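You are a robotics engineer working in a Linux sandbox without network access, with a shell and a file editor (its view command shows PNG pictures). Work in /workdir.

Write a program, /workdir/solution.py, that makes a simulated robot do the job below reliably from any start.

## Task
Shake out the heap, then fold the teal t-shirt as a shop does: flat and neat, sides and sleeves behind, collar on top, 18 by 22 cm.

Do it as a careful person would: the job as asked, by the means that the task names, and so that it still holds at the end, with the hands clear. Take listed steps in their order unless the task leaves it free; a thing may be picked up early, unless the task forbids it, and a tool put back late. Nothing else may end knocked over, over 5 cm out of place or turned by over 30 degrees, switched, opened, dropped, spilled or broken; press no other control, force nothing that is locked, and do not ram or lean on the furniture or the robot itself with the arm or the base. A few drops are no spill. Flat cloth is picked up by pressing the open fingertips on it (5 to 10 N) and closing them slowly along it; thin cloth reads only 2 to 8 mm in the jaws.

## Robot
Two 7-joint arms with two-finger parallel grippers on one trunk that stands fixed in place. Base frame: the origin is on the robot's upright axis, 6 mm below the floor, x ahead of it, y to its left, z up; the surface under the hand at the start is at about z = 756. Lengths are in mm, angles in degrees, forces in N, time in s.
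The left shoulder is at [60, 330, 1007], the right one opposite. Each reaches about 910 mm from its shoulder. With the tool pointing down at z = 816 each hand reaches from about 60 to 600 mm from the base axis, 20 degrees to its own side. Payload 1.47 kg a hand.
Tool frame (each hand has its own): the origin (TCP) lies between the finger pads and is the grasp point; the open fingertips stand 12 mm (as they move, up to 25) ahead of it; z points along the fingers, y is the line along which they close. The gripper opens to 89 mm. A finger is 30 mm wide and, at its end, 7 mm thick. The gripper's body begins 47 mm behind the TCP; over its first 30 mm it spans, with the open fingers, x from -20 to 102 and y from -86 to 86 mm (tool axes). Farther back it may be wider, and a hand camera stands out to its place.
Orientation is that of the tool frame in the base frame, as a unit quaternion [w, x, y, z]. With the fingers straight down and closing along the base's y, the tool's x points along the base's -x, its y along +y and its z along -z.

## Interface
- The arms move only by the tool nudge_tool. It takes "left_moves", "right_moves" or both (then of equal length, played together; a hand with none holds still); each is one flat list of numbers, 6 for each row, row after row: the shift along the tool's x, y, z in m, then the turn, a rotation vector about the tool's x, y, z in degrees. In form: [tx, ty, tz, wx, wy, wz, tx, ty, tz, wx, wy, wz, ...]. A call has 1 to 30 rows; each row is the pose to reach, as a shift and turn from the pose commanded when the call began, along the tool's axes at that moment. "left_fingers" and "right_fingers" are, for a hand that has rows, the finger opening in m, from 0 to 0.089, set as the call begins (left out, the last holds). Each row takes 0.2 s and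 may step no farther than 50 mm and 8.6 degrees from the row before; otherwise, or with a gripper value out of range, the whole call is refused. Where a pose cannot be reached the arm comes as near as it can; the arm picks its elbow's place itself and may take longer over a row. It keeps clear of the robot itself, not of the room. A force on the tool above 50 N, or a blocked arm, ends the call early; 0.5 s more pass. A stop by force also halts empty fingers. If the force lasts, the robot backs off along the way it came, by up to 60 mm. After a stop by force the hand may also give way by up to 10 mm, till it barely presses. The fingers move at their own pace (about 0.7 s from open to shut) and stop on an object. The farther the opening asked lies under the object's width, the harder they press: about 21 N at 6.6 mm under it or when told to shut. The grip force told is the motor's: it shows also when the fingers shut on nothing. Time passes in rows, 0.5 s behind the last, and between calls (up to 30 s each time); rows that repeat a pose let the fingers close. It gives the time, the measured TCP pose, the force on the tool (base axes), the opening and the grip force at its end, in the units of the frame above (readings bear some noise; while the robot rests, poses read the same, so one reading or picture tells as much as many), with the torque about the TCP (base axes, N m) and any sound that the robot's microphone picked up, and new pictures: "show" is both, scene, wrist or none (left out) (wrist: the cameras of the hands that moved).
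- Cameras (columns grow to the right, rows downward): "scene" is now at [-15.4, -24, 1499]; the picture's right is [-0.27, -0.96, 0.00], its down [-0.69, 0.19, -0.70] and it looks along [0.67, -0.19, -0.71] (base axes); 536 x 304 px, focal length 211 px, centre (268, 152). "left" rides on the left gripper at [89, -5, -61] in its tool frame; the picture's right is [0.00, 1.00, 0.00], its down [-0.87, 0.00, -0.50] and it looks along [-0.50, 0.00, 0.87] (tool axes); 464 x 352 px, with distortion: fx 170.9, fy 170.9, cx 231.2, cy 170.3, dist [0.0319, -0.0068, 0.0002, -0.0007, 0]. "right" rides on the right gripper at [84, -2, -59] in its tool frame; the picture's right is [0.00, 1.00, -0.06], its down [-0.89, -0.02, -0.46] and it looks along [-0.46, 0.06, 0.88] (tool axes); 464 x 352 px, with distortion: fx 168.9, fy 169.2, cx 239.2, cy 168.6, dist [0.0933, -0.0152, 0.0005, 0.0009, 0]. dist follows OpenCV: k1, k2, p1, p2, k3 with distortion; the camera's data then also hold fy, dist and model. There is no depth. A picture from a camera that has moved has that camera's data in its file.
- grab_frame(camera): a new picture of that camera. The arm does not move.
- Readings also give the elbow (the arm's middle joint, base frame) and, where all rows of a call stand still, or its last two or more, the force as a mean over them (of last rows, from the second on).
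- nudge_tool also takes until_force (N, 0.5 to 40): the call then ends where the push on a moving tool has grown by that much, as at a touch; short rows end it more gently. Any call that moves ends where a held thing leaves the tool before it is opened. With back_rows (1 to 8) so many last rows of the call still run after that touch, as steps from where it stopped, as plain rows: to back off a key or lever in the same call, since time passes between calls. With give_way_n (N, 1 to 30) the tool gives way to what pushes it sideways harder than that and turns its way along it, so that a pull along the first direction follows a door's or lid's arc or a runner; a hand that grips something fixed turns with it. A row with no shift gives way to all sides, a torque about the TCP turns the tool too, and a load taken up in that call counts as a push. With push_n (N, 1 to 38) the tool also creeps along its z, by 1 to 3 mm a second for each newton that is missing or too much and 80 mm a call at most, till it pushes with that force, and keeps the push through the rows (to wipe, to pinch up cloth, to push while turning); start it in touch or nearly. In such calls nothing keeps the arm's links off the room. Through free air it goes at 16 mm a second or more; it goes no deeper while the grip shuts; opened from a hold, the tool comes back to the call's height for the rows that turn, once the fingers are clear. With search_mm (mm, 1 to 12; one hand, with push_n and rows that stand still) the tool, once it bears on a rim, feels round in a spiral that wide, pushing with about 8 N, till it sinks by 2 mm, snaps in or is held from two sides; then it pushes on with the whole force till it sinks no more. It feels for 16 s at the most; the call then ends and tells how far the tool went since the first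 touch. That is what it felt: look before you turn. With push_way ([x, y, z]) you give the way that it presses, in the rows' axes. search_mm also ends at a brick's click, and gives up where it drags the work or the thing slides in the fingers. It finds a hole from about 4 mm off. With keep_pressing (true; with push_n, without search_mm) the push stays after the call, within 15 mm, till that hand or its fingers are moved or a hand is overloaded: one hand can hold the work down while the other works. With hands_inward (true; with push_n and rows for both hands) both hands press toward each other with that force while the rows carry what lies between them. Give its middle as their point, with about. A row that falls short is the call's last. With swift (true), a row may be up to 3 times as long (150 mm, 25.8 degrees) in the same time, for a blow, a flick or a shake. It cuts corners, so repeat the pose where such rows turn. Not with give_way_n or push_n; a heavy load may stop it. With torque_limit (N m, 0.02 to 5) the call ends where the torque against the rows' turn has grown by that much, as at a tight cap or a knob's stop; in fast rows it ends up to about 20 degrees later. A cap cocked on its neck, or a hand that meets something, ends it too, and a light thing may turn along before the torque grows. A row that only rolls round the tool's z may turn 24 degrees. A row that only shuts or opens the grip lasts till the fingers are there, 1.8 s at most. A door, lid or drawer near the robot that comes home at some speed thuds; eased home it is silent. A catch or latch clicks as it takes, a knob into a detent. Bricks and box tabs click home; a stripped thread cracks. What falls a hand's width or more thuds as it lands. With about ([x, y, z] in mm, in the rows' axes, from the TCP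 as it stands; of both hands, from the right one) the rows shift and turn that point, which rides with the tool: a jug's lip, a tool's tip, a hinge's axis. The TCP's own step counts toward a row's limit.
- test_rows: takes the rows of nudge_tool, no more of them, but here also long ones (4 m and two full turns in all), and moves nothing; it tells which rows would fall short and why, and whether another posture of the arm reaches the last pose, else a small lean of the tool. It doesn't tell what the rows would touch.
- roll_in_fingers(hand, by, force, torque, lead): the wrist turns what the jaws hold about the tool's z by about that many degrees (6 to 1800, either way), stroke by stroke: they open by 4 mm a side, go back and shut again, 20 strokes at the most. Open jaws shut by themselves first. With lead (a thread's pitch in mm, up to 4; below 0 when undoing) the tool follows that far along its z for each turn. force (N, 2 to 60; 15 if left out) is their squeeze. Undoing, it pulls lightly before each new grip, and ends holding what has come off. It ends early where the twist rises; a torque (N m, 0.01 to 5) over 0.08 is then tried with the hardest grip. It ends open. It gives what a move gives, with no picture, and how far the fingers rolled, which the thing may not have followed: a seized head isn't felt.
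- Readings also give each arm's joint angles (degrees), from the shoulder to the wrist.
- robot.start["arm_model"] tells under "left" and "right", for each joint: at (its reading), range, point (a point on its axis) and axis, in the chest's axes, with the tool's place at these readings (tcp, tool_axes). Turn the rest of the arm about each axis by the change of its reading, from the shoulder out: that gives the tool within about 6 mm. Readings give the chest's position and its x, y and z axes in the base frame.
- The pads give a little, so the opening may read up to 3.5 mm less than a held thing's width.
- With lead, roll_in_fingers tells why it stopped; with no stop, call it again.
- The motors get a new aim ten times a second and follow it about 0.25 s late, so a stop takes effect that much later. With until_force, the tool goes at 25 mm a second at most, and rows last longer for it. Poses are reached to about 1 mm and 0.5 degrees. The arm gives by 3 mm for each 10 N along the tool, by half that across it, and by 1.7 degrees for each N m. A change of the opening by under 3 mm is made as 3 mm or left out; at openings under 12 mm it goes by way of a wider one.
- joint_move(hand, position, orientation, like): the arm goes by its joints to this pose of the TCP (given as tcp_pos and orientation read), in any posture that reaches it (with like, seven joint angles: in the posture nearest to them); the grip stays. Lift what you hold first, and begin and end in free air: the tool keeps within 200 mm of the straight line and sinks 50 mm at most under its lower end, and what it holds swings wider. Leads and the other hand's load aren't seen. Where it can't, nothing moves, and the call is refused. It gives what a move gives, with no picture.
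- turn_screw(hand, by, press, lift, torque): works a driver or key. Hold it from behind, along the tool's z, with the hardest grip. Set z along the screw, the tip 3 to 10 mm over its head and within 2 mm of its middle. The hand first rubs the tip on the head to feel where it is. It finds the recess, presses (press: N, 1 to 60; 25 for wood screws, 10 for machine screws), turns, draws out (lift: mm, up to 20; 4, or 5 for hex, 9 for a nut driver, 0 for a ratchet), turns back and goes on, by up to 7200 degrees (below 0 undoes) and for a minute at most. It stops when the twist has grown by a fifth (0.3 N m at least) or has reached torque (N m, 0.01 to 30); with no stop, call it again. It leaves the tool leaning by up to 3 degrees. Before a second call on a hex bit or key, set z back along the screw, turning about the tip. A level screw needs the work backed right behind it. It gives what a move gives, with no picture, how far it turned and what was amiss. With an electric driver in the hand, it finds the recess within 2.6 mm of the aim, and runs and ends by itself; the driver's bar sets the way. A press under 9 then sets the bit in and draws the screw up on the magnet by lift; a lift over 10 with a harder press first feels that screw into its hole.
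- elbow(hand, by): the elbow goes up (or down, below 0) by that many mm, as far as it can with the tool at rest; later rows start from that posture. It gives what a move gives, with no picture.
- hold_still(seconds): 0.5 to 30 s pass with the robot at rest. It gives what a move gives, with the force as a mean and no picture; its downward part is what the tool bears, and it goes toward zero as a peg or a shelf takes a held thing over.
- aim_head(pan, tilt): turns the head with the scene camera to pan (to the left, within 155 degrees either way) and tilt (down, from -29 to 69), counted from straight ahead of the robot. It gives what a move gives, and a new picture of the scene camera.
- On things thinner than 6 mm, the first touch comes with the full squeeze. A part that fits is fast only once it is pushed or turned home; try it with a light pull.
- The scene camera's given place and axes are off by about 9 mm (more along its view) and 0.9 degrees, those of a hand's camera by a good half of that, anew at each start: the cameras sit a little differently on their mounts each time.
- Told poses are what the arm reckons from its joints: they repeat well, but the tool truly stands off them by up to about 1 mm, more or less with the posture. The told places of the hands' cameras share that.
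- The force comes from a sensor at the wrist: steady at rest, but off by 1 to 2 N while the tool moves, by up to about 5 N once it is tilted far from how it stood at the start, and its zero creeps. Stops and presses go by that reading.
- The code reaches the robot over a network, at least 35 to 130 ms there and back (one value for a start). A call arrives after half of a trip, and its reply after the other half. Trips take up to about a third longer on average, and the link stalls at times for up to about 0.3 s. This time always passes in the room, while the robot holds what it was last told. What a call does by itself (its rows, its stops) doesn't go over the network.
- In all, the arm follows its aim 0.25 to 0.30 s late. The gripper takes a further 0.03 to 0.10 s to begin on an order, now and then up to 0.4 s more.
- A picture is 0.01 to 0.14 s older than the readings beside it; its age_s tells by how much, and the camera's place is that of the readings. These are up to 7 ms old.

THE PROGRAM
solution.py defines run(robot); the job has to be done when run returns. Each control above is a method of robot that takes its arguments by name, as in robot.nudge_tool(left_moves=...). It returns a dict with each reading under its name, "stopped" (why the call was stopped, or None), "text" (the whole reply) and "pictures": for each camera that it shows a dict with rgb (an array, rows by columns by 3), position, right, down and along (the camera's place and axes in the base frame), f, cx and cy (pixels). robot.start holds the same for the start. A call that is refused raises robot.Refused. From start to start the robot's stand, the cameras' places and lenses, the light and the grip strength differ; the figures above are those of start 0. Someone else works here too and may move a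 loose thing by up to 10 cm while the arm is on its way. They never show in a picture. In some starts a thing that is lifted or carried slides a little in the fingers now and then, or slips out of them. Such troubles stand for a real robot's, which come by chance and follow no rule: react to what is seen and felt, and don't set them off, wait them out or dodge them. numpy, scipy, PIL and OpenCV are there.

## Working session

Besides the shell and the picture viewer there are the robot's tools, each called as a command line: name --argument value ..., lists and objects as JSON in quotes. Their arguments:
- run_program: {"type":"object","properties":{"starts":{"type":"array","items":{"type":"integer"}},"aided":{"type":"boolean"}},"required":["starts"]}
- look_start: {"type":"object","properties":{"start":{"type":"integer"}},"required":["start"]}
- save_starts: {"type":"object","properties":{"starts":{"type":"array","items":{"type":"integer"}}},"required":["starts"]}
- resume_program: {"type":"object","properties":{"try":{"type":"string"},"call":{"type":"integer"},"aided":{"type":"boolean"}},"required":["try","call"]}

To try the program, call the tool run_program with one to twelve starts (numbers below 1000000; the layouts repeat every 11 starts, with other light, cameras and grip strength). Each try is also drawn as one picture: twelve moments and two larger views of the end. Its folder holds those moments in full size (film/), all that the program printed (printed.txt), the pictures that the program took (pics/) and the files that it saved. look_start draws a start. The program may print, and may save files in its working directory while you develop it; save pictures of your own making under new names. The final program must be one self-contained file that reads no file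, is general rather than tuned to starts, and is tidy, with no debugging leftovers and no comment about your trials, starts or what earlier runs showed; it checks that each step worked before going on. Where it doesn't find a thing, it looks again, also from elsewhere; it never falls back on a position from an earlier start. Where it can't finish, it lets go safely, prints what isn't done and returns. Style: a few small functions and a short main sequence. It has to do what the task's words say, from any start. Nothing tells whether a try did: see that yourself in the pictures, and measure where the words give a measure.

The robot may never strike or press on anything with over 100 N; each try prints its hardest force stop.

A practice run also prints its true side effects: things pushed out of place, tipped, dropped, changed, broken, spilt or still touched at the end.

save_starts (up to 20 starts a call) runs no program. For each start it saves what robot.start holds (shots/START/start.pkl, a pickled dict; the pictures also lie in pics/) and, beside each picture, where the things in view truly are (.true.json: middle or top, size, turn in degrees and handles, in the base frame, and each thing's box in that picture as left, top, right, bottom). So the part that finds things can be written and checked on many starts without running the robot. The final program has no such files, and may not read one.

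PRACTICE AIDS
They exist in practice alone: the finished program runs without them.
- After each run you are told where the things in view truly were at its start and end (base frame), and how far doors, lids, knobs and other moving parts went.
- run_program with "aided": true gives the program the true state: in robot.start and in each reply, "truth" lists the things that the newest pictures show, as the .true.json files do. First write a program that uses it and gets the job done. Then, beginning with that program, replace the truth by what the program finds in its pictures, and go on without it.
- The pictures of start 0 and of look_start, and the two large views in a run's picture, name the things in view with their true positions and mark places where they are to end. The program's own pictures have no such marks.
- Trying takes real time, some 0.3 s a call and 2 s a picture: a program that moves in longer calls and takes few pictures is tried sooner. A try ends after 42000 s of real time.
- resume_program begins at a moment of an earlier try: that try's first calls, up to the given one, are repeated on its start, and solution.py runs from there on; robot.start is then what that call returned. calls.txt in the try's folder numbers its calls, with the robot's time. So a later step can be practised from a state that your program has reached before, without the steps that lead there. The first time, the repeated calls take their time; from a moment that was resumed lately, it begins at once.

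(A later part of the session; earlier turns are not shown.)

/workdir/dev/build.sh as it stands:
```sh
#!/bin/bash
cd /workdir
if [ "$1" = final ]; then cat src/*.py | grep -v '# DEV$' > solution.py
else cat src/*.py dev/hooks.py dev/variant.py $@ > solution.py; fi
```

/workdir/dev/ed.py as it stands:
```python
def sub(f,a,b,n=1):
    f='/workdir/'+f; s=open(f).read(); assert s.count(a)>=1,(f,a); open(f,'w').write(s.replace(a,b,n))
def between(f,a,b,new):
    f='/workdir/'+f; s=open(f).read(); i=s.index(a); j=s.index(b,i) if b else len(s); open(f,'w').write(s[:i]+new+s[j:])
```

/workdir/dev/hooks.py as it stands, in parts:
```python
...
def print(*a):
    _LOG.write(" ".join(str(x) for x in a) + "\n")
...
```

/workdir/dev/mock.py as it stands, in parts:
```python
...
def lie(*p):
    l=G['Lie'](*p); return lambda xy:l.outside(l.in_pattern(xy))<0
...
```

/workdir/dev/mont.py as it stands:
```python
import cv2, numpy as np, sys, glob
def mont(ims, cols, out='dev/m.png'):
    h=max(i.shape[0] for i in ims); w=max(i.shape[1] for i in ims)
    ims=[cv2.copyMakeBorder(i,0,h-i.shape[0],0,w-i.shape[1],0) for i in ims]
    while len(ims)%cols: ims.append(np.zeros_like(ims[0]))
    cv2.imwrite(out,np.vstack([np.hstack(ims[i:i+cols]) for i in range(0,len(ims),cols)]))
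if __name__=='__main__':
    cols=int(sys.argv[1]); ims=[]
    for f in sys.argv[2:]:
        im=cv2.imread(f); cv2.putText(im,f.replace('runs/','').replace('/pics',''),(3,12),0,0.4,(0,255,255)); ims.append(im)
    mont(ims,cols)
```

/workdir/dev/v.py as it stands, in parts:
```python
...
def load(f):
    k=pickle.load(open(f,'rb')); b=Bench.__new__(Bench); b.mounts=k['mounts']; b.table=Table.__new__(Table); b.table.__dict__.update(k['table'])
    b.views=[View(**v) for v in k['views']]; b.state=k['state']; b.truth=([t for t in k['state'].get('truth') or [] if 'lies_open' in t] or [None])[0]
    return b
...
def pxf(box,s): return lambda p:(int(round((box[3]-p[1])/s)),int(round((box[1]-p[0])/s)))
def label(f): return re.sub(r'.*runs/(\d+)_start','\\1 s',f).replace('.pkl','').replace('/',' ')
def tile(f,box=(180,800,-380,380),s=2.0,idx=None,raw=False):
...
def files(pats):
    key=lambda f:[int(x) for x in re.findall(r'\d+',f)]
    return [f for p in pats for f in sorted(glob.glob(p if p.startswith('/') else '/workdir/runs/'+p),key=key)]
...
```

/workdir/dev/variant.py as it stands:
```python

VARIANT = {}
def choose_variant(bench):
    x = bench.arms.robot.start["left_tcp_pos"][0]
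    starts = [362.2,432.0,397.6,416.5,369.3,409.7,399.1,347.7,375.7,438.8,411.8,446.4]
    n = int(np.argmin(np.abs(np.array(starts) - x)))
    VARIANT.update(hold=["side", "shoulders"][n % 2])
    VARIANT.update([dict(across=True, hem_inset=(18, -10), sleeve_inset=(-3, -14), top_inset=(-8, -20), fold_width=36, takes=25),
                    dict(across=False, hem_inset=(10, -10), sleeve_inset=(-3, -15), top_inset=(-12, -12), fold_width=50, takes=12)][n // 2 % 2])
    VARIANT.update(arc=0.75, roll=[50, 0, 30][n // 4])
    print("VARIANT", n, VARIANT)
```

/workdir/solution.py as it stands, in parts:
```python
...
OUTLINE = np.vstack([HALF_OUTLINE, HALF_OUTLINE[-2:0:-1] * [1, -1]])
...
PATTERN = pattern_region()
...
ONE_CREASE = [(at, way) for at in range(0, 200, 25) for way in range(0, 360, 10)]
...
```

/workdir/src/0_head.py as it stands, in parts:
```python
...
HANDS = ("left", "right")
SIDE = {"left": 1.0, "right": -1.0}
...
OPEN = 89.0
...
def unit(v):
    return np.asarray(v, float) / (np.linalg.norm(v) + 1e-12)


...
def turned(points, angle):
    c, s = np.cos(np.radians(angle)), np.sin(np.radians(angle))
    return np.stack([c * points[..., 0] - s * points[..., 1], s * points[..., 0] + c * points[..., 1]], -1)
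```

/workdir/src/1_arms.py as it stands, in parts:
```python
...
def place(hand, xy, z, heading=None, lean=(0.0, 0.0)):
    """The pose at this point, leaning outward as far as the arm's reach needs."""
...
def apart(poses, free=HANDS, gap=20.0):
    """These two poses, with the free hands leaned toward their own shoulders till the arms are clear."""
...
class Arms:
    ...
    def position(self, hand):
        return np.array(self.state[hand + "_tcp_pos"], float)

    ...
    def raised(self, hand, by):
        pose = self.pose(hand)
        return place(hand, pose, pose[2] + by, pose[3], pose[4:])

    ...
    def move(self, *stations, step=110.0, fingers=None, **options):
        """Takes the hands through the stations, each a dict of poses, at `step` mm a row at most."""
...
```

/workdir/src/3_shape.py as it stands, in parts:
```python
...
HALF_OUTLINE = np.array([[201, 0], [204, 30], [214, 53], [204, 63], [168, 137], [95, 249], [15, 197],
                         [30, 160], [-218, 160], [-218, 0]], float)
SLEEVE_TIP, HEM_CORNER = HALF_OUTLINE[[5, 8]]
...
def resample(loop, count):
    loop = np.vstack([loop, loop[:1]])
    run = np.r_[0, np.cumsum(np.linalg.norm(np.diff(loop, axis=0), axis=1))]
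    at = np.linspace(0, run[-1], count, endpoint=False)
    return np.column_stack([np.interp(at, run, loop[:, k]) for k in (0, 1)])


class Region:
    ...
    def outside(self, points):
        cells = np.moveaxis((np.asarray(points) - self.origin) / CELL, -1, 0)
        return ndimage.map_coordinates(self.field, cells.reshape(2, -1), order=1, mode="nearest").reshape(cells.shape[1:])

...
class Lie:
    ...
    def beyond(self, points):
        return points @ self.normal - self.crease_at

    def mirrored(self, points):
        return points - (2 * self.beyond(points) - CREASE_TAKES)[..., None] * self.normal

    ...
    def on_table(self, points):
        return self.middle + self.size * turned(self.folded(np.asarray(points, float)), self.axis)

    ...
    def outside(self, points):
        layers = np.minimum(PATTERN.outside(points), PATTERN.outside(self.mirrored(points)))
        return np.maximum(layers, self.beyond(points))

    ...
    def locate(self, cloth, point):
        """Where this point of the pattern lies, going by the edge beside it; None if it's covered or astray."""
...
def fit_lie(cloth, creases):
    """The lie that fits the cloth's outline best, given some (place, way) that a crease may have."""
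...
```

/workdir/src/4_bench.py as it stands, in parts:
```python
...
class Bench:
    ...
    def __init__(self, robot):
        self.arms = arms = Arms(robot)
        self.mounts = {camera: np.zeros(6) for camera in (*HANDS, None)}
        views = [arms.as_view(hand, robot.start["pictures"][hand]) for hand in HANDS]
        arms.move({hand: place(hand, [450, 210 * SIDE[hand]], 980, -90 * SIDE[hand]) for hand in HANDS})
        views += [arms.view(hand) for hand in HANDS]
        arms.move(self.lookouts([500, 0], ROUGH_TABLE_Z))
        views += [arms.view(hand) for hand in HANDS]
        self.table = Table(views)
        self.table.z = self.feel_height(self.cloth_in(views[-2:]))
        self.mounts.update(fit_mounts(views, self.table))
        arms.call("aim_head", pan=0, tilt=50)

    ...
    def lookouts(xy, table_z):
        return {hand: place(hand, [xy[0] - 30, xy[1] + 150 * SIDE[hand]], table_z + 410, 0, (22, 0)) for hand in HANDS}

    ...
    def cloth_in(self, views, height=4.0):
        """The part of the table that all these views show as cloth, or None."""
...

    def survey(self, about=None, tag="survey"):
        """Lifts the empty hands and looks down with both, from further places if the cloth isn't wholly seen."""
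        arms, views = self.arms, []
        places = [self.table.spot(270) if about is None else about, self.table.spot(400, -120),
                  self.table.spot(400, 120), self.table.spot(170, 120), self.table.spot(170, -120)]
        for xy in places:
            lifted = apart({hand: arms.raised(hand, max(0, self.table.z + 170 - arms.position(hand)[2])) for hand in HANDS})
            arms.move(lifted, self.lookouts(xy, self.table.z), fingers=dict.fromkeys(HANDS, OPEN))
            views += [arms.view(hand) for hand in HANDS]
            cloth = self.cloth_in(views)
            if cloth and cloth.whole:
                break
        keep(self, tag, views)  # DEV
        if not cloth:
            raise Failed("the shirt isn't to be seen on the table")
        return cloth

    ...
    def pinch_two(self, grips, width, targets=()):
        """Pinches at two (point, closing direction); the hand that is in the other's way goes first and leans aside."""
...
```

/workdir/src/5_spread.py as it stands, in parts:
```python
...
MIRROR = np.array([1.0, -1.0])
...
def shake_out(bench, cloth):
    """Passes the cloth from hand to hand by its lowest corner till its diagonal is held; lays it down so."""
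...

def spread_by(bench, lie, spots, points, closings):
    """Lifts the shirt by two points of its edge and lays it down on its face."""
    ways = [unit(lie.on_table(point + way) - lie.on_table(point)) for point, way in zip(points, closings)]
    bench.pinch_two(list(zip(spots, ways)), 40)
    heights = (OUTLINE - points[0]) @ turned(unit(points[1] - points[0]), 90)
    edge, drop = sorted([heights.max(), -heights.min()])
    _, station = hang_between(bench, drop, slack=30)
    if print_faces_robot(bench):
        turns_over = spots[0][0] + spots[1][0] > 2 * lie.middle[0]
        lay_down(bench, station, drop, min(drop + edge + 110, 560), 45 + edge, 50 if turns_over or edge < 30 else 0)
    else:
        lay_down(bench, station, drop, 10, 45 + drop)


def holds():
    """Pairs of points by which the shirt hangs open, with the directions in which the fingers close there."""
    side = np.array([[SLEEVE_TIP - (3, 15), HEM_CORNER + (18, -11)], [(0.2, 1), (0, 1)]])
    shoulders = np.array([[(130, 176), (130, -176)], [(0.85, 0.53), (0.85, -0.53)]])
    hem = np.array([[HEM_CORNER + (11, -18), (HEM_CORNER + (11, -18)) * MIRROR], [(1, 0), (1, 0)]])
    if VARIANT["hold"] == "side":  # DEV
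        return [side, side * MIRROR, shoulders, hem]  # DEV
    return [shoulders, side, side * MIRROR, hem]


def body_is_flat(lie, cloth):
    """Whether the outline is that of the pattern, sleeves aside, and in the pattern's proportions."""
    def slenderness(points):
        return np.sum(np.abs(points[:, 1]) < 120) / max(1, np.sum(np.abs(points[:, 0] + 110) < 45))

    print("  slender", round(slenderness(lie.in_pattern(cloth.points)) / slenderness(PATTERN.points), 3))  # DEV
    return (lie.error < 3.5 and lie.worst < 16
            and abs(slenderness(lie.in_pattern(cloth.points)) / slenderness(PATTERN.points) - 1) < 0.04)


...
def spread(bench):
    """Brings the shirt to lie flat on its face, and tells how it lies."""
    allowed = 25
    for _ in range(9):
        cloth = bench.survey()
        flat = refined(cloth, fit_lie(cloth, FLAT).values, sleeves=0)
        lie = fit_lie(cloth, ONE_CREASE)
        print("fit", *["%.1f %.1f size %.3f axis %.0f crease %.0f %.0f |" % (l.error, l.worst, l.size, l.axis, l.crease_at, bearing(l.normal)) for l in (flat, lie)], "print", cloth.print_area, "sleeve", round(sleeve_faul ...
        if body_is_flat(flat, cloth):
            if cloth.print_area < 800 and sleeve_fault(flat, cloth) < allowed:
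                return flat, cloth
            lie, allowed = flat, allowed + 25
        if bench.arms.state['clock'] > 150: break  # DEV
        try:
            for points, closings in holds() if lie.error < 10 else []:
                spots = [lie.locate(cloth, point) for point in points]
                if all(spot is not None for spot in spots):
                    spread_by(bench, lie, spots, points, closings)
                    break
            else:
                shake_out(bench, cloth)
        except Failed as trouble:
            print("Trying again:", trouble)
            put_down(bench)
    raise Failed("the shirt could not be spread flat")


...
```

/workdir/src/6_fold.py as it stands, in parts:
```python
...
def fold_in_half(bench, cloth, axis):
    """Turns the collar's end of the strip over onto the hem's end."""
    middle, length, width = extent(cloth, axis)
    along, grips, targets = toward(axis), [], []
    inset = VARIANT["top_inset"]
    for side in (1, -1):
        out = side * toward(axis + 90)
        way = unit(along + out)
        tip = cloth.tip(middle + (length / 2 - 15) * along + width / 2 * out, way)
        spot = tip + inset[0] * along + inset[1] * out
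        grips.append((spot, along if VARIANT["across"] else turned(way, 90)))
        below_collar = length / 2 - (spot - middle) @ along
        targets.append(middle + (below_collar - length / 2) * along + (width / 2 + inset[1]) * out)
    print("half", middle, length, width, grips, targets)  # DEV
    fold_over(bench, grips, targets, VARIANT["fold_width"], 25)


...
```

```bash
cd /workdir && PYTHONPATH=dev python3 - <<'EOF'
from ed import *
sub('src/3_shape.py',"[30, 160], [-218, 160]","[30, 157], [-218, 157]")
sub('src/5_spread.py',"- 1) < 0.04)","- 1) < 0.03)")
between('src/5_spread.py','def spread_by','    heights =','''def spread_by(bench, lie, hold):
    """Lifts the shirt by two points of its edge and lays it down on its face."""
    spots, points, closings = zip(*hold)
    ways = [unit(lie.on_table(point + way) - lie.on_table(point)) for point, way in zip(points, closings)]
    bench.pinch_two(list(zip(spots, ways)), 40)
''')
between('src/5_spread.py','def holds','def body_is_flat','''def find_hold(lie, cloth):
    """Two free points by which the shirt will hang open: each one's spot, pattern point and closing direction."""
    def first_free(choices, mirror):
        for point, closing in np.array(choices, float) * mirror:
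            spot = lie.locate(cloth, point)
            if spot is not None:
                return spot, point, closing
        return None

    shoulder = [(point, (0.85, 0.53)) for point in ((130, 174), (141, 157), (153, 138))]
    sleeve, waist = [(SLEEVE_TIP - (3, 15), (0.2, 1))], [(HEM_CORNER + (18, -11), (0, 1))]
    hem = [(HEM_CORNER + (11, -18), (1, 0))]
    pairs = [((shoulder, 1), (shoulder, MIRROR)), ((sleeve, 1), (waist, 1)), ((sleeve, MIRROR), (waist, MIRROR)),
             ((hem, 1), (hem, MIRROR))]
    if VARIANT["hold"] == "side" and lie.crease_at > 500: pairs = pairs[1:3] + pairs  # DEV
    for pair in pairs:
        hold = [first_free(*end) for end in pair]
        if all(hold):
            return hold
    return None


''')
between('src/5_spread.py','            for points, closings in holds()','        except Failed','''            hold = lie.error < 10 and find_hold(lie, cloth)
            if hold:
                spread_by(bench, lie, hold)
            else:
                shake_out(bench, cloth)
''')
sub('src/5_spread.py',"            if cloth.print_area < 800","            if VARIANT['hold'] == 'side' and not VARIANT.get('did'): VARIANT['did'] = 1; allowed = 0  # DEV\n            if cloth.print_area < 800")
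sub('src/5_spread.py',"lie, allowed = flat, allowed + 25","lie, allowed = flat, allowed + 35")
EOF
sed -i 's/\[\[int(lie.locate.*$/[h[1].tolist() for h in find_hold(lie,cloth) or []])/' /tmp/t.py; python3 /tmp/t.py | grep -v k01 | cut -c1-130; dev/build.sh; for f in 0 1; do for s in 0 7 10; do python3 dev/mock.py $s $f | grep -E "TIGHT|J7|Not|Try|end|SHORT|plan|down" | sed 's/ F \[[^]]*\]//g' | cut -c1-200; echo; done; done
```

```text
006 s5 k06_hanging 0.0341; 006 s5 k08_hanging 0.0333; 006 s5 k10_hanging 0.0313; 006 s5 k12_hanging 0.0; 006 s5 k14_hanging 0.0; 0
1.269 006 s5 k05_survey print 6940.0 flat 39.5 109 sz 0.900 sl 104 one 4.8 [[130.0, 174.0], [130.0, -174.0]]
0.999 006 s5 k07_survey print 6880.0 flat 1.9 11 sz 0.971 sl 36 one 1.9 [[130.0, 174.0], [130.0, -174.0]]
1.002 006 s5 k09_survey print 6952.0 flat 1.3 7 sz 0.979 sl 34 one 1.3 [[130.0, 174.0], [130.0, -174.0]]
0.918 006 s5 k11_survey print 6956.0 flat 5.8 22 sz 0.927 sl 36 one 8.8 [[92.0, 234.0], [-200.0, 146.0]]
0.966 006 s5 k13_survey print 0.0 flat 2.6 10 sz 0.923 sl 31 one 6.5 [[130.0, 174.0], [130.0, -174.0]]
0.94 006 s5 k15_survey print 0.0 flat 3.3 15 sz 0.924 sl 37 one 7.3 [[130.0, 174.0], [141.0, -157.0]]
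0.718 006 s6 k05_survey print 6716.0 flat 30.8 97 sz 0.900 sl 134 one 4.7 [[130.0, 174.0], [130.0, -174.0]]
0.895 006 s6 k07_survey print 0.0 flat 8.7 30 sz 0.900 sl 28 one 8.6 [[92.0, 234.0], [-200.0, 146.0]]
1.312 006 s6 k13_survey print 0.0 flat 70.7 187 sz 0.900 sl 204 one 13.7 []
0.475 006 s6 k17_survey print 960.0 flat 35.1 123 sz 0.900 sl 170 one 3.5 []
0.413 006 s6 k21_survey print 0.0 flat 46.6 140 sz 0.900 sl 175 one 4.5 []
1.587 006 s6 k22_survey print 0.0 flat 53.3 157 sz 0.900 sl 51 one 4.6 []
0.739 006 s8 k05_survey print 7084.0 flat 31.3 78 sz 0.900 sl 107 one 3.5 [[130.0, 174.0], [141.0, -157.0]]
0.78 006 s8 k07_survey print 0.0 flat 20.8 64 sz 0.900 sl 27 one 4.6 [[-207.0, 139.0], [-207.0, -139.0]]
1.0 006 s8 k09_survey print 0.0 flat 1.4 8 sz 0.983 sl 49 one 1.4 [[141.0, 157.0], [130.0, -174.0]]
1.0 006 s8 k11_survey print 0.0 flat 0.7 5 sz 0.990 sl 18 one 0.7 [[130.0, 174.0], [130.0, -174.0]]
0.811 006 s9 k05_survey print 7148.0 flat 37.3 79 sz 0.900 sl 31 one 4.7 [[130.0, 174.0], [130.0, -174.0]]
0.86 006 s9 k07_survey print 0.0 flat 11.4 42 sz 0.900 sl 31 one 6.2 [[92.0, 234.0], [-200.0, 146.0]]
1.015 006 s9 k09_survey print 0.0 flat 1.6 8 sz 0.981 sl 54 one 1.6 [[130.0, 174.0], [141.0, -157.0]]
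1.012 006 s9 k11_survey print 0.0 flat 1.3 8 sz 0.983 sl 57 one 1.3 [[130.0, 174.0], [130.0, -174.0]]
1.001 006 s9 k13_survey print 0.0 flat 1.7 6 sz 0.978 sl 49 one 1.7 [[130.0, 174.0], [130.0, -174.0]]
1.01 006 s9 k15_survey print 0.0 flat 1.4 6 sz 0.981 sl 56 one 1.4 [[130.0, 174.0], [130.0, -174.0]]
  slender 0.03
down      t 44.1 r 2 | l [340, 242, 795, -60, 25, -30] w 4 | r [340, -242, 801, 92, 25, 30] w 4
  slender 1.218
plan 109 left (0, 1) [629.  30. 782. -97.   0.   0.]
down      t 61.3 r 3 | l [623, 160, 788, -58, 0, 0] w 4 | r [623, -160, 788, 58, 0, 0] w 4
  slender 0.994
plan 148 left (1, 0) [704. 150. 782.  74.   0.   0.]
down      t 78.9 r 3 | l [738, 141, 788, 73, 0, 0] w 4 | r [738, -141, 788, 62, 0, 0] w 4
  slender 0.994
plan 208 left (0, 1) [701. 148. 783.  74.   0.   0.]
plan 141 left (0, 1) [428. 226. 783.  74.   0.   0.]
plan 240 right (0, 1) [ 391. -176.  783.  164.   14.    6.]
TIGHT 123.5 3 5 9 [[548.0, 171.0, 1063.0, -7.0, 7.0, -21.0], [482.0, 8.0, 1063.0, 70.0, 22.0, -2.0]]
end (array([540.55710015, 100.80644413]), np.float64(213.9954585406654), np.float64(174.9028809111412))

  slender 0.346
down      t 43.9 r 2 | l [338, 240, 795, -60, 25, -30] w 4 | r [338, -240, 801, 90, 25, 30] w 4
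  slender 0.909
plan 108 left (0, 1) [629.  36. 782. -96.   0.   0.]
down      t 60.9 r 2 | l [621, 165, 788, -58, 0, 0] w 4 | r [621, -165, 788, 58, 0, 0] w 4
  slender 1.028
plan 192 left (1, 0) [ 600.  229.  781. -101.    0.    0.]
plan 192 left (0, 1) [ 306. -146.  781. -135.    0.    0.]
plan 232 right (0, 1) [704. -74. 781. -45.  28.  11.]
end (array([ 4.05048005e+02, -1.11312047e-01]), np.float64(218.22227823971247), np.float64(176.25422137058848))

  slender 0.043
down      t 44.1 r 2 | l [338, 240, 795, -60, 25, -30] w 4 | r [338, -240, 801, 89, 25, 30] w 4
  slender 0.915
plan 108 left (0, 1) [628.  37. 782. -96.   0.   0.]
down      t 61.1 r 2 | l [621, 164, 788, -58, 0, 0] w 4 | r [621, -164, 788, 58, 0, 0] w 4
  slender 1.007
plan 148 left (1, 0) [705. 152. 782.  74.   0.   0.]
down      t 78.7 r 3 | l [736, 143, 788, 73, 0, 0] w 4 | r [736, -143, 788, 62, 0, 0] w 4
  slender 1.007
plan 199 left (0, 1) [705. 156. 781.  29.   0.   0.]
plan 139 left (0, 1) [428. 237. 781. -61.   0.   0.]
plan 231 left (1, 0) [ 384. -168.  781.   29.   11.  -17.]
end (array([538.88503644, 100.52133235]), np.float64(219.62408821142577), np.float64(177.9634880030875))

  slender 0.03
down      t 44.1 r 2 | l [340, 242, 795, -60, 25, -30] w 4 | r [340, -242, 801, 92, 25, 30] w 4
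  slender 1.218
plan 109 left (0, 1) [629.  30. 782. -97.   0.   0.]
down      t 61.1 r 3 | l [359, 160, 803, -58, 50, 0] w 4 | r [359, -160, 803, 58, 50, 0] w 4
  slender 0.999
plan 87 left (0, 1) [262.  27. 782. -85.   0.   0.]
down      t 78.5 r 3 | l [291, 143, 803, -118, 50, 0] w 4 | r [291, -143, 802, -105, 50, 0] w 4
  slender 0.999
plan 141 left (1, 0) [265.  25. 783. -74.   0.   0.]
plan 209 left (1, 0) [708. 148. 783. -74.   0.   0.]
plan 240 left (0, 1) [ 392.  177.  783. -164.   14.   -6.]
TIGHT 123.3 4 5 9 [[483.0, -5.0, 1063.0, -70.0, 22.0, 2.0], [550.0, -170.0, 1063.0, 7.0, 7.0, 21.0]]
end (array([540.57714993, -99.65881681]), np.float64(212.87660488291343), np.float64(175.80450959866334))

  slender 0.346
down      t 43.9 r 2 | l [338, 240, 795, -60, 25, -30] w 4 | r [338, -240, 801, 90, 25, 30] w 4
  slender 0.909
plan 108 left (0, 1) [629.  36. 782. -96.   0.   0.]
down      t 60.7 r 2 | l [357, 165, 803, -58, 50, 0] w 4 | r [357, -165, 803, 58, 50, 0] w 4
  slender 1.013
plan 242 left (1, 0) [ 421. -229.  781. -101.   16.  -25.]
plan 242 right (0, 1) [420. 230. 781. 101.  16.  25.]
plan 244 right (1, 0) [314. -74. 781.  45.  35.  35.]
TIGHT 100.9 -17 9 12 [[692.0, 76.0, 856.0, -45.0, 28.0, -11.0], [692.0, -76.0, 856.0, 45.0, 16.0, 6.0]]
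end (array([6.15213932e+02, 6.60289710e-02]), np.float64(218.0491269944642), np.float64(175.9382511877692))

J7 right 161.46489639617906 76.3
J7 right 161.46489639617906 79.5
J7 right 166.1036641358679 80.3
J7 right 166.103039971026 81.1
  slender 0.043
down      t 44.1 r 2 | l [338, 240, 795, -60, 25, -30] w 4 | r [338, -240, 801, 89, 25, 30] w 4
  slender 0.915
plan 108 left (0, 1) [628.  37. 782. -96.   0.   0.]
down      t 60.9 r 2 | l [357, 164, 803, -58, 50, 0] w 4 | r [357, -164, 803, 58, 50, 0] w 4
  slender 1.008
plan 86 left (0, 1) [261.  23. 782. -85.   0.   0.]
down      t 79.5 r 3 | l [289, 144, 803, -118, 50, 0] w 4 | r [289, -144, 802, -105, 50, 0] w 4
  slender 1.008
plan 139 left (1, 0) [264.  24. 781.   5.   0.   0.]
plan 200 left (1, 0) [708. 150. 781.  27.   0.   0.]
plan 231 right (1, 0) [386. 169. 781. -29.  11.  17.]
end (array([ 538.89202169, -100.65700289]), np.float64(219.76868470864932), np.float64(177.79149195754275))
```

```bash
cd /workdir && cat > /tmp/t3.py <<'EOF'
import sys; sys.path.insert(0,'/workdir/dev')
from v import *
ims=[]
for f in files(sys.argv[1:]):
    b=load(f); cloth=b.cloth_in(b.views); lie=fit_lie(cloth,ONE_CREASE)
    print(label(f),lie.values.round(2))
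    box=(200,700,-330,330); im=tile(f,box,1.2); px=pxf(box,1.2)
    for p in lie.on_table(resample(OUTLINE,400)): cv2.circle(im,px(p),0,(255,255,255),-1)
    for s in (1,-1):
        for p in ((130, 174), (141, 157), (153, 138)):
            p=np.array(p,float)*[1,s]; print('  ',p,round(lie.beyond(p)),PATTERN.outside(lie.mirrored(p)).round(),lie.locate(cloth,p)); cv2.circle(im,px(lie.on_table(p)),3,(0,255,255),-1)
    ims.append(im)
mont(ims,3,'/workdir/dev/m.png')
EOF
python3 /tmp/t3.py 006_start6/k17* 006_start6/k21* 006_start8/k05*
```

```text
006 s6 k17_survey [357.59   6.5  316.42   1.01  42.52 226.18]
   [130. 174.] -258 51.0 [578.20200043  42.00185523]
   [141. 157.] -253 58.0 [573.82110993  24.40227753]
   [153. 138.] -248 70.0 [569.05063451   4.19527649]
   [ 130. -174.] -7 -17.0 None
   [ 141. -157.] -27 -24.0 None
   [ 153. -138.] -49 -19.0 None
006 s6 k21_survey [273.83 -20.15 224.74   0.96 -37.12 316.65]
   [130. 174.] 12 -14.0 None
   [141. 157.] 32 -23.0 None
   [153. 138.] 54 -32.0 None
   [ 130. -174.] 251 10.0 None
   [ 141. -157.] 247 17.0 [538.28227525   6.26041632]
   [ 153. -138.] 243 31.0 [532.68917212 -18.27913056]
006 s8 k05_survey [364.58 -39.82 314.15   1.01  62.4  222.89]
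   [130. 174.] -276 82.0 [589.63487063  -9.9751395 ]
   [141. 157.] -273 80.0 [583.03115526 -28.92172848]
   [153. 138.] -268 83.0 [575.9629778 -52.2434975]
   [ 130. -174.] -39 3.0 None
   [ 141. -157.] -59 21.0 [ 346.04095364 -260.82367233]
   [ 153. -138.] -81 40.0 [ 367.90334259 -254.87844812]
```

View /workdir/dev/m.png

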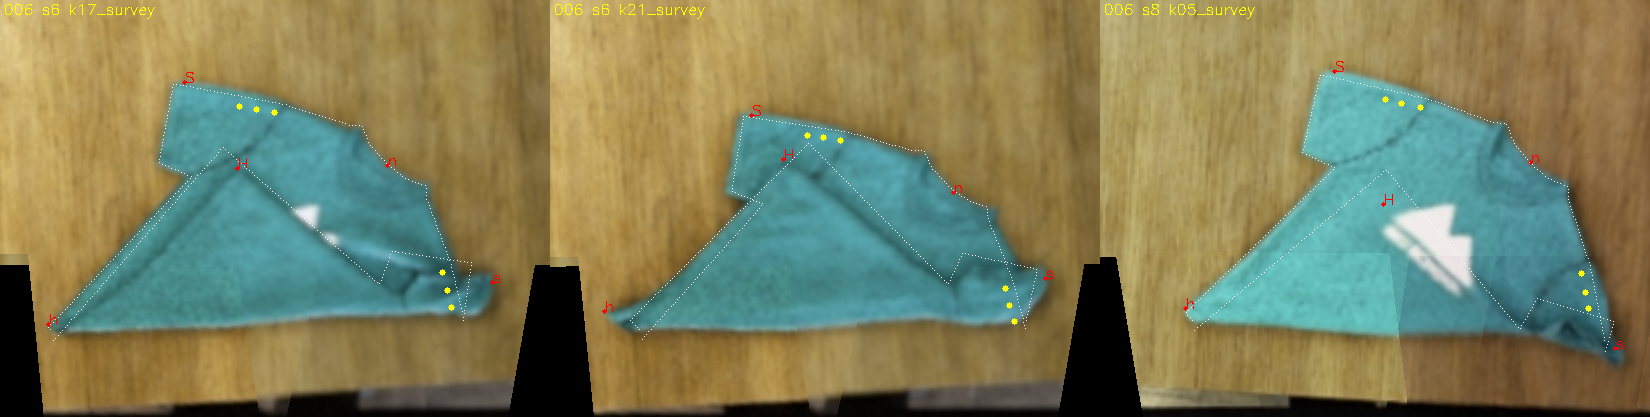

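```bash
cd /workdir && PYTHONPATH=dev python3 - <<'EOF'
from ed import *
sub('src/5_spread.py',"(141, 157), (153, 138))]","(141, 157), (153, 138), (171, 100))]")
between('src/4_bench.py','            lifted = apart(','            views +=','''            arms.move(*self.way_up(), self.lookouts(xy, self.table.z), fingers=dict.fromkeys(HANDS, OPEN))
''')
sub('src/4_bench.py','    def survey(','''    def way_up(self):
        """Stations that take the hands up from the table, and then each to its own side."""
        height = {hand: max(self.table.z + 170, self.arms.position(hand)[2]) for hand in HANDS}
        lifted = apart({hand: self.arms.raised(hand, height[hand] - self.arms.position(hand)[2]) for hand in HANDS})
        return lifted, {hand: place(hand, [x, SIDE[hand] * max(SIDE[hand] * y, 200)], z, heading)
                        for hand, (x, y, z, heading, _, _) in lifted.items()}

    def survey(''')
sub('src/6_fold.py','along if VARIANT["across"] else turned(way, 90)))\n        below','[along, out, way][VARIANT["top_way"]]))\n        below')
sub('dev/variant.py','    print("VAR','''    VARIANT.update([dict(top_way=0, top_inset=(-12, -20)), dict(top_way=1, top_inset=(-20, -12)), dict(top_way=2, top_inset=(-13, -13))][n % 3])
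    print("VAR''')
EOF
dev/build.sh; for f in 0 1; do for s in 0 1 2 3 5 10; do python3 dev/mock.py $s $f | grep -E "TIGHT|Not|Try|^end|SHORT" | sed 's/ F \[[^]]*\]//g' | cut -c1-150; done; done
```

```text
end (array([540.55710015, 100.80644413]), np.float64(213.9954585406654), np.float64(174.9028809111412))
end (array([4.05009719e+02, 7.30182903e-03]), np.float64(218.11987335810215), np.float64(176.13609592823678))
end (array([539.00871226, 100.67311127]), np.float64(219.15692569222082), np.float64(178.19211986118773))
end (array([ 4.05007737e+02, -6.09063212e-02]), np.float64(218.31385561696948), np.float64(176.2982228309364))
end (array([4.04999218e+02, 3.73455116e-02]), np.float64(218.14118916934297), np.float64(176.0795027988425))
end (array([538.88503644, 100.52133235]), np.float64(219.62408821142577), np.float64(177.9634880030875))
end (array([540.57714993, -99.65881681]), np.float64(212.87660488291343), np.float64(175.80450959866334))
end (array([6.15000000e+02, 4.46912714e-04]), np.float64(218.07684722383277), np.float64(175.99461947056426))
end (array([ 539.08937068, -100.31180737]), np.float64(219.22369732556106), np.float64(178.16402950755804))
end (array([ 6.14986841e+02, -3.69437496e-02]), np.float64(218.17868092618158), np.float64(176.05710238977545))
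end (array([ 6.15003878e+02, -1.97946038e-02]), np.float64(218.59166760428758), np.float64(176.06191607622466))
end (array([ 538.89202169, -100.65700289]), np.float64(219.76868470864932), np.float64(177.79149195754275))
```

run_program --starts '[0,1,2,3,4,5,6,7,8,9,10,11]' --aided true

```text
start 0: the program ran to its end; ended at 155 s after 112 calls; force stops 0; side effects: none; picture: runs/007_start0/film.png
truly, at the start (base frame, mm): teal t-shirt middle [614.0, -243.0, 793.0], its own corners (two of the hem, then the upper outer ends) [[540.0, -202.0, 757.0], [579.0, -228.0, 758.0], [669.0, -261.0, 757.0], [576.0, -170.0, 757.0]], the middle of its top edge [630.0, -207.0, 757.0], 17% lying open
truly, at the end (base frame, mm): teal t-shirt middle [515.0, 22.0, 761.0], its own corners (two of the hem, then the upper outer ends) [[300.0, -115.0, 767.0], [305.0, 195.0, 763.0], [651.0, 245.0, 762.0], [551.0, -218.0, 758.0]], the middle of its top edge [689.0, -3.0, 757.0], 87% lying open

start 1: the program ran to its end; ended at 155 s after 113 calls; force stops 0; side effects: none; picture: runs/007_start1/film.png
truly, at the start (base frame, mm): teal t-shirt middle [576.0, -271.0, 787.0], its own corners (two of the hem, then the upper outer ends) [[495.0, -270.0, 755.0], [567.0, -265.0, 755.0], [610.0, -376.0, 755.0], [528.0, -190.0, 755.0]], the middle of its top edge [659.0, -303.0, 757.0], 20% lying open
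truly, at the end (base frame, mm): teal t-shirt middle [564.0, 0.0, 788.0], its own corners (two of the hem, then the upper outer ends) [[531.0, -75.0, 755.0], [658.0, -23.0, 756.0], [564.0, -24.0, 832.0], [592.0, 74.0, 755.0]], the middle of its top edge [467.0, 12.0, 765.0], 18% lying open

start 2: the program ran to its end; ended at 164 s after 123 calls; force stops 0; side effects: none; picture: runs/007_start2/film.png
truly, at the start (base frame, mm): teal t-shirt middle [616.0, -117.0, 785.0], its own corners (two of the hem, then the upper outer ends) [[536.0, -133.0, 753.0], [606.0, -112.0, 753.0], [673.0, -211.0, 753.0], [550.0, -49.0, 753.0]], the middle of its top edge [703.0, -129.0, 755.0], 20% lying open
truly, at the end (base frame, mm): teal t-shirt middle [531.0, 147.0, 785.0], its own corners (two of the hem, then the upper outer ends) [[495.0, 107.0, 753.0], [438.0, 160.0, 754.0], [482.0, 128.0, 806.0], [539.0, 167.0, 753.0]], the middle of its top edge [469.0, 204.0, 761.0], 17% lying open

start 3: the program ran to its end; ended at 175 s after 128 calls; force stops 0; side effects: none; picture: runs/007_start3/film.png
truly, at the start (base frame, mm): teal t-shirt middle [616.0, -201.0, 790.0], its own corners (two of the hem, then the upper outer ends) [[535.0, -198.0, 758.0], [607.0, -194.0, 758.0], [650.0, -306.0, 758.0], [568.0, -119.0, 758.0]], the middle of its top edge [698.0, -233.0, 760.0], 20% lying open
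truly, at the end (base frame, mm): teal t-shirt middle [516.0, 233.0, 776.0], its own corners (two of the hem, then the upper outer ends) [[574.0, 212.0, 799.0], [464.0, 278.0, 792.0], [485.0, 194.0, 760.0], [404.0, 71.0, 766.0]], the middle of its top edge [597.0, 136.0, 759.0], 33% lying open

start 4: the program ran to its end; ended at 136 s after 125 calls; force stops 0; side effects: none; picture: runs/007_start4/film.png
truly, at the start (base frame, mm): teal t-shirt middle [600.0, -184.0, 792.0], its own corners (two of the hem, then the upper outer ends) [[519.0, -192.0, 760.0], [590.0, -179.0, 760.0], [646.0, -284.0, 760.0], [542.0, -109.0, 760.0]], the middle of its top edge [685.0, -206.0, 762.0], 20% lying open
truly, at the end (base frame, mm): teal t-shirt middle [535.0, 44.0, 782.0], its own corners (two of the hem, then the upper outer ends) [[519.0, 112.0, 761.0], [562.0, 1.0, 760.0], [624.0, -61.0, 764.0], [454.0, 125.0, 763.0]], the middle of its top edge [523.0, 16.0, 767.0], 23% lying open

start 5: the program ran to its end; ended at 146 s after 123 calls; force stops 0; side effects: none; picture: runs/007_start5/film.png
truly, at the start (base frame, mm): teal t-shirt middle [609.0, -190.0, 780.0], its own corners (two of the hem, then the upper outer ends) [[690.0, -179.0, 748.0], [619.0, -195.0, 748.0], [559.0, -92.0, 748.0], [670.0, -263.0, 748.0]], the middle of its top edge [523.0, -172.0, 750.0], 20% lying open
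truly, at the end (base frame, mm): teal t-shirt middle [425.0, -1.0, 753.0], its own corners (two of the hem, then the upper outer ends) [[322.0, 258.0, 753.0], [449.0, 48.0, 748.0], [351.0, -222.0, 781.0], [618.0, 130.0, 754.0]], the middle of its top edge [554.0, -122.0, 748.0], 69% lying open

start 6: the program ran to its end; ended at 166 s after 110 calls; force stops 0; side effects: none; picture: runs/007_start6/film.png
truly, at the start (base frame, mm): teal t-shirt middle [602.0, -182.0, 780.0], its own corners (two of the hem, then the upper outer ends) [[682.0, -170.0, 748.0], [612.0, -187.0, 748.0], [551.0, -84.0, 748.0], [663.0, -254.0, 748.0]], the middle of its top edge [516.0, -164.0, 750.0], 20% lying open
truly, at the end (base frame, mm): teal t-shirt middle [527.0, -86.0, 765.0], its own corners (two of the hem, then the upper outer ends) [[557.0, 46.0, 748.0], [600.0, 133.0, 757.0], [439.0, -84.0, 759.0], [507.0, -113.0, 757.0]], the middle of its top edge [475.0, -239.0, 751.0], 37% lying open

start 7: the program ran to its end; ended at 157 s after 123 calls; force stops 0; side effects: none; picture: runs/007_start7/film.png
truly, at the start (base frame, mm): teal t-shirt middle [602.0, -129.0, 782.0], its own corners (two of the hem, then the upper outer ends) [[523.0, -144.0, 751.0], [592.0, -125.0, 751.0], [658.0, -225.0, 750.0], [539.0, -60.0, 750.0]], the middle of its top edge [690.0, -143.0, 752.0], 20% lying open
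truly, at the end (base frame, mm): teal t-shirt middle [542.0, 122.0, 784.0], its own corners (two of the hem, then the upper outer ends) [[498.0, 94.0, 751.0], [564.0, 78.0, 751.0], [538.0, 64.0, 816.0], [576.0, 133.0, 750.0]], the middle of its top edge [546.0, 44.0, 751.0], 15% lying open

start 8: the program ran to its end; ended at 178 s after 120 calls; force stops 0; side effects: none; picture: runs/007_start8/film.png
truly, at the start (base frame, mm): teal t-shirt middle [572.0, -233.0, 788.0], its own corners (two of the hem, then the upper outer ends) [[653.0, -230.0, 756.0], [581.0, -239.0, 756.0], [532.0, -130.0, 756.0], [624.0, -311.0, 756.0]], the middle of its top edge [488.0, -205.0, 758.0], 20% lying open
truly, at the end (base frame, mm): teal t-shirt middle [536.0, 19.0, 766.0], its own corners (two of the hem, then the upper outer ends) [[493.0, 299.0, 758.0], [505.0, 115.0, 756.0], [554.0, -224.0, 762.0], [543.0, 60.0, 756.0]], the middle of its top edge [504.0, -141.0, 758.0], 39% lying open

start 9: the program ran to its end; ended at 176 s after 104 calls; force stops 0; side effects: none; picture: runs/007_start9/film.png
truly, at the start (base frame, mm): teal t-shirt middle [561.0, -248.0, 780.0], its own corners (two of the hem, then the upper outer ends) [[642.0, -248.0, 748.0], [570.0, -255.0, 748.0], [524.0, -144.0, 748.0], [611.0, -328.0, 748.0]], the middle of its top edge [478.0, -218.0, 750.0], 20% lying open
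truly, at the end (base frame, mm): teal t-shirt middle [497.0, -2.0, 759.0], its own corners (two of the hem, then the upper outer ends) [[476.0, 283.0, 748.0], [461.0, 91.0, 748.0], [527.0, -242.0, 752.0], [487.0, 34.0, 748.0]], the middle of its top edge [528.0, -162.0, 748.0], 40% lying open

start 10: the program ran to its end; ended at 156 s after 115 calls; force stops 0; side effects: none; picture: runs/007_start10/film.png
truly, at the start (base frame, mm): teal t-shirt middle [593.0, -212.0, 785.0], its own corners (two of the hem, then the upper outer ends) [[512.0, -217.0, 753.0], [584.0, -206.0, 753.0], [636.0, -314.0, 753.0], [538.0, -135.0, 753.0]], the middle of its top edge [678.0, -237.0, 755.0], 20% lying open
truly, at the end (base frame, mm): teal t-shirt middle [581.0, 49.0, 780.0], its own corners (two of the hem, then the upper outer ends) [[683.0, -20.0, 754.0], [512.0, -33.0, 756.0], [548.0, 102.0, 753.0], [636.0, -70.0, 761.0]], the middle of its top edge [600.0, 100.0, 755.0], 19% lying open

start 11: the program ran to its end; ended at 159 s after 125 calls; force stops 0; side effects: none; picture: runs/007_start11/film.png
truly, at the start (base frame, mm): teal t-shirt middle [615.0, -243.0, 793.0], its own corners (two of the hem, then the upper outer ends) [[541.0, -202.0, 757.0], [579.0, -228.0, 758.0], [669.0, -261.0, 757.0], [576.0, -170.0, 757.0]], the middle of its top edge [630.0, -207.0, 757.0], 17% lying open
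truly, at the end (base frame, mm): teal t-shirt middle [574.0, 31.0, 783.0], its own corners (two of the hem, then the upper outer ends) [[629.0, 69.0, 757.0], [565.0, -46.0, 757.0], [579.0, 77.0, 757.0], [641.0, 25.0, 772.0]], the middle of its top edge [568.0, 8.0, 790.0], 18% lying open
```

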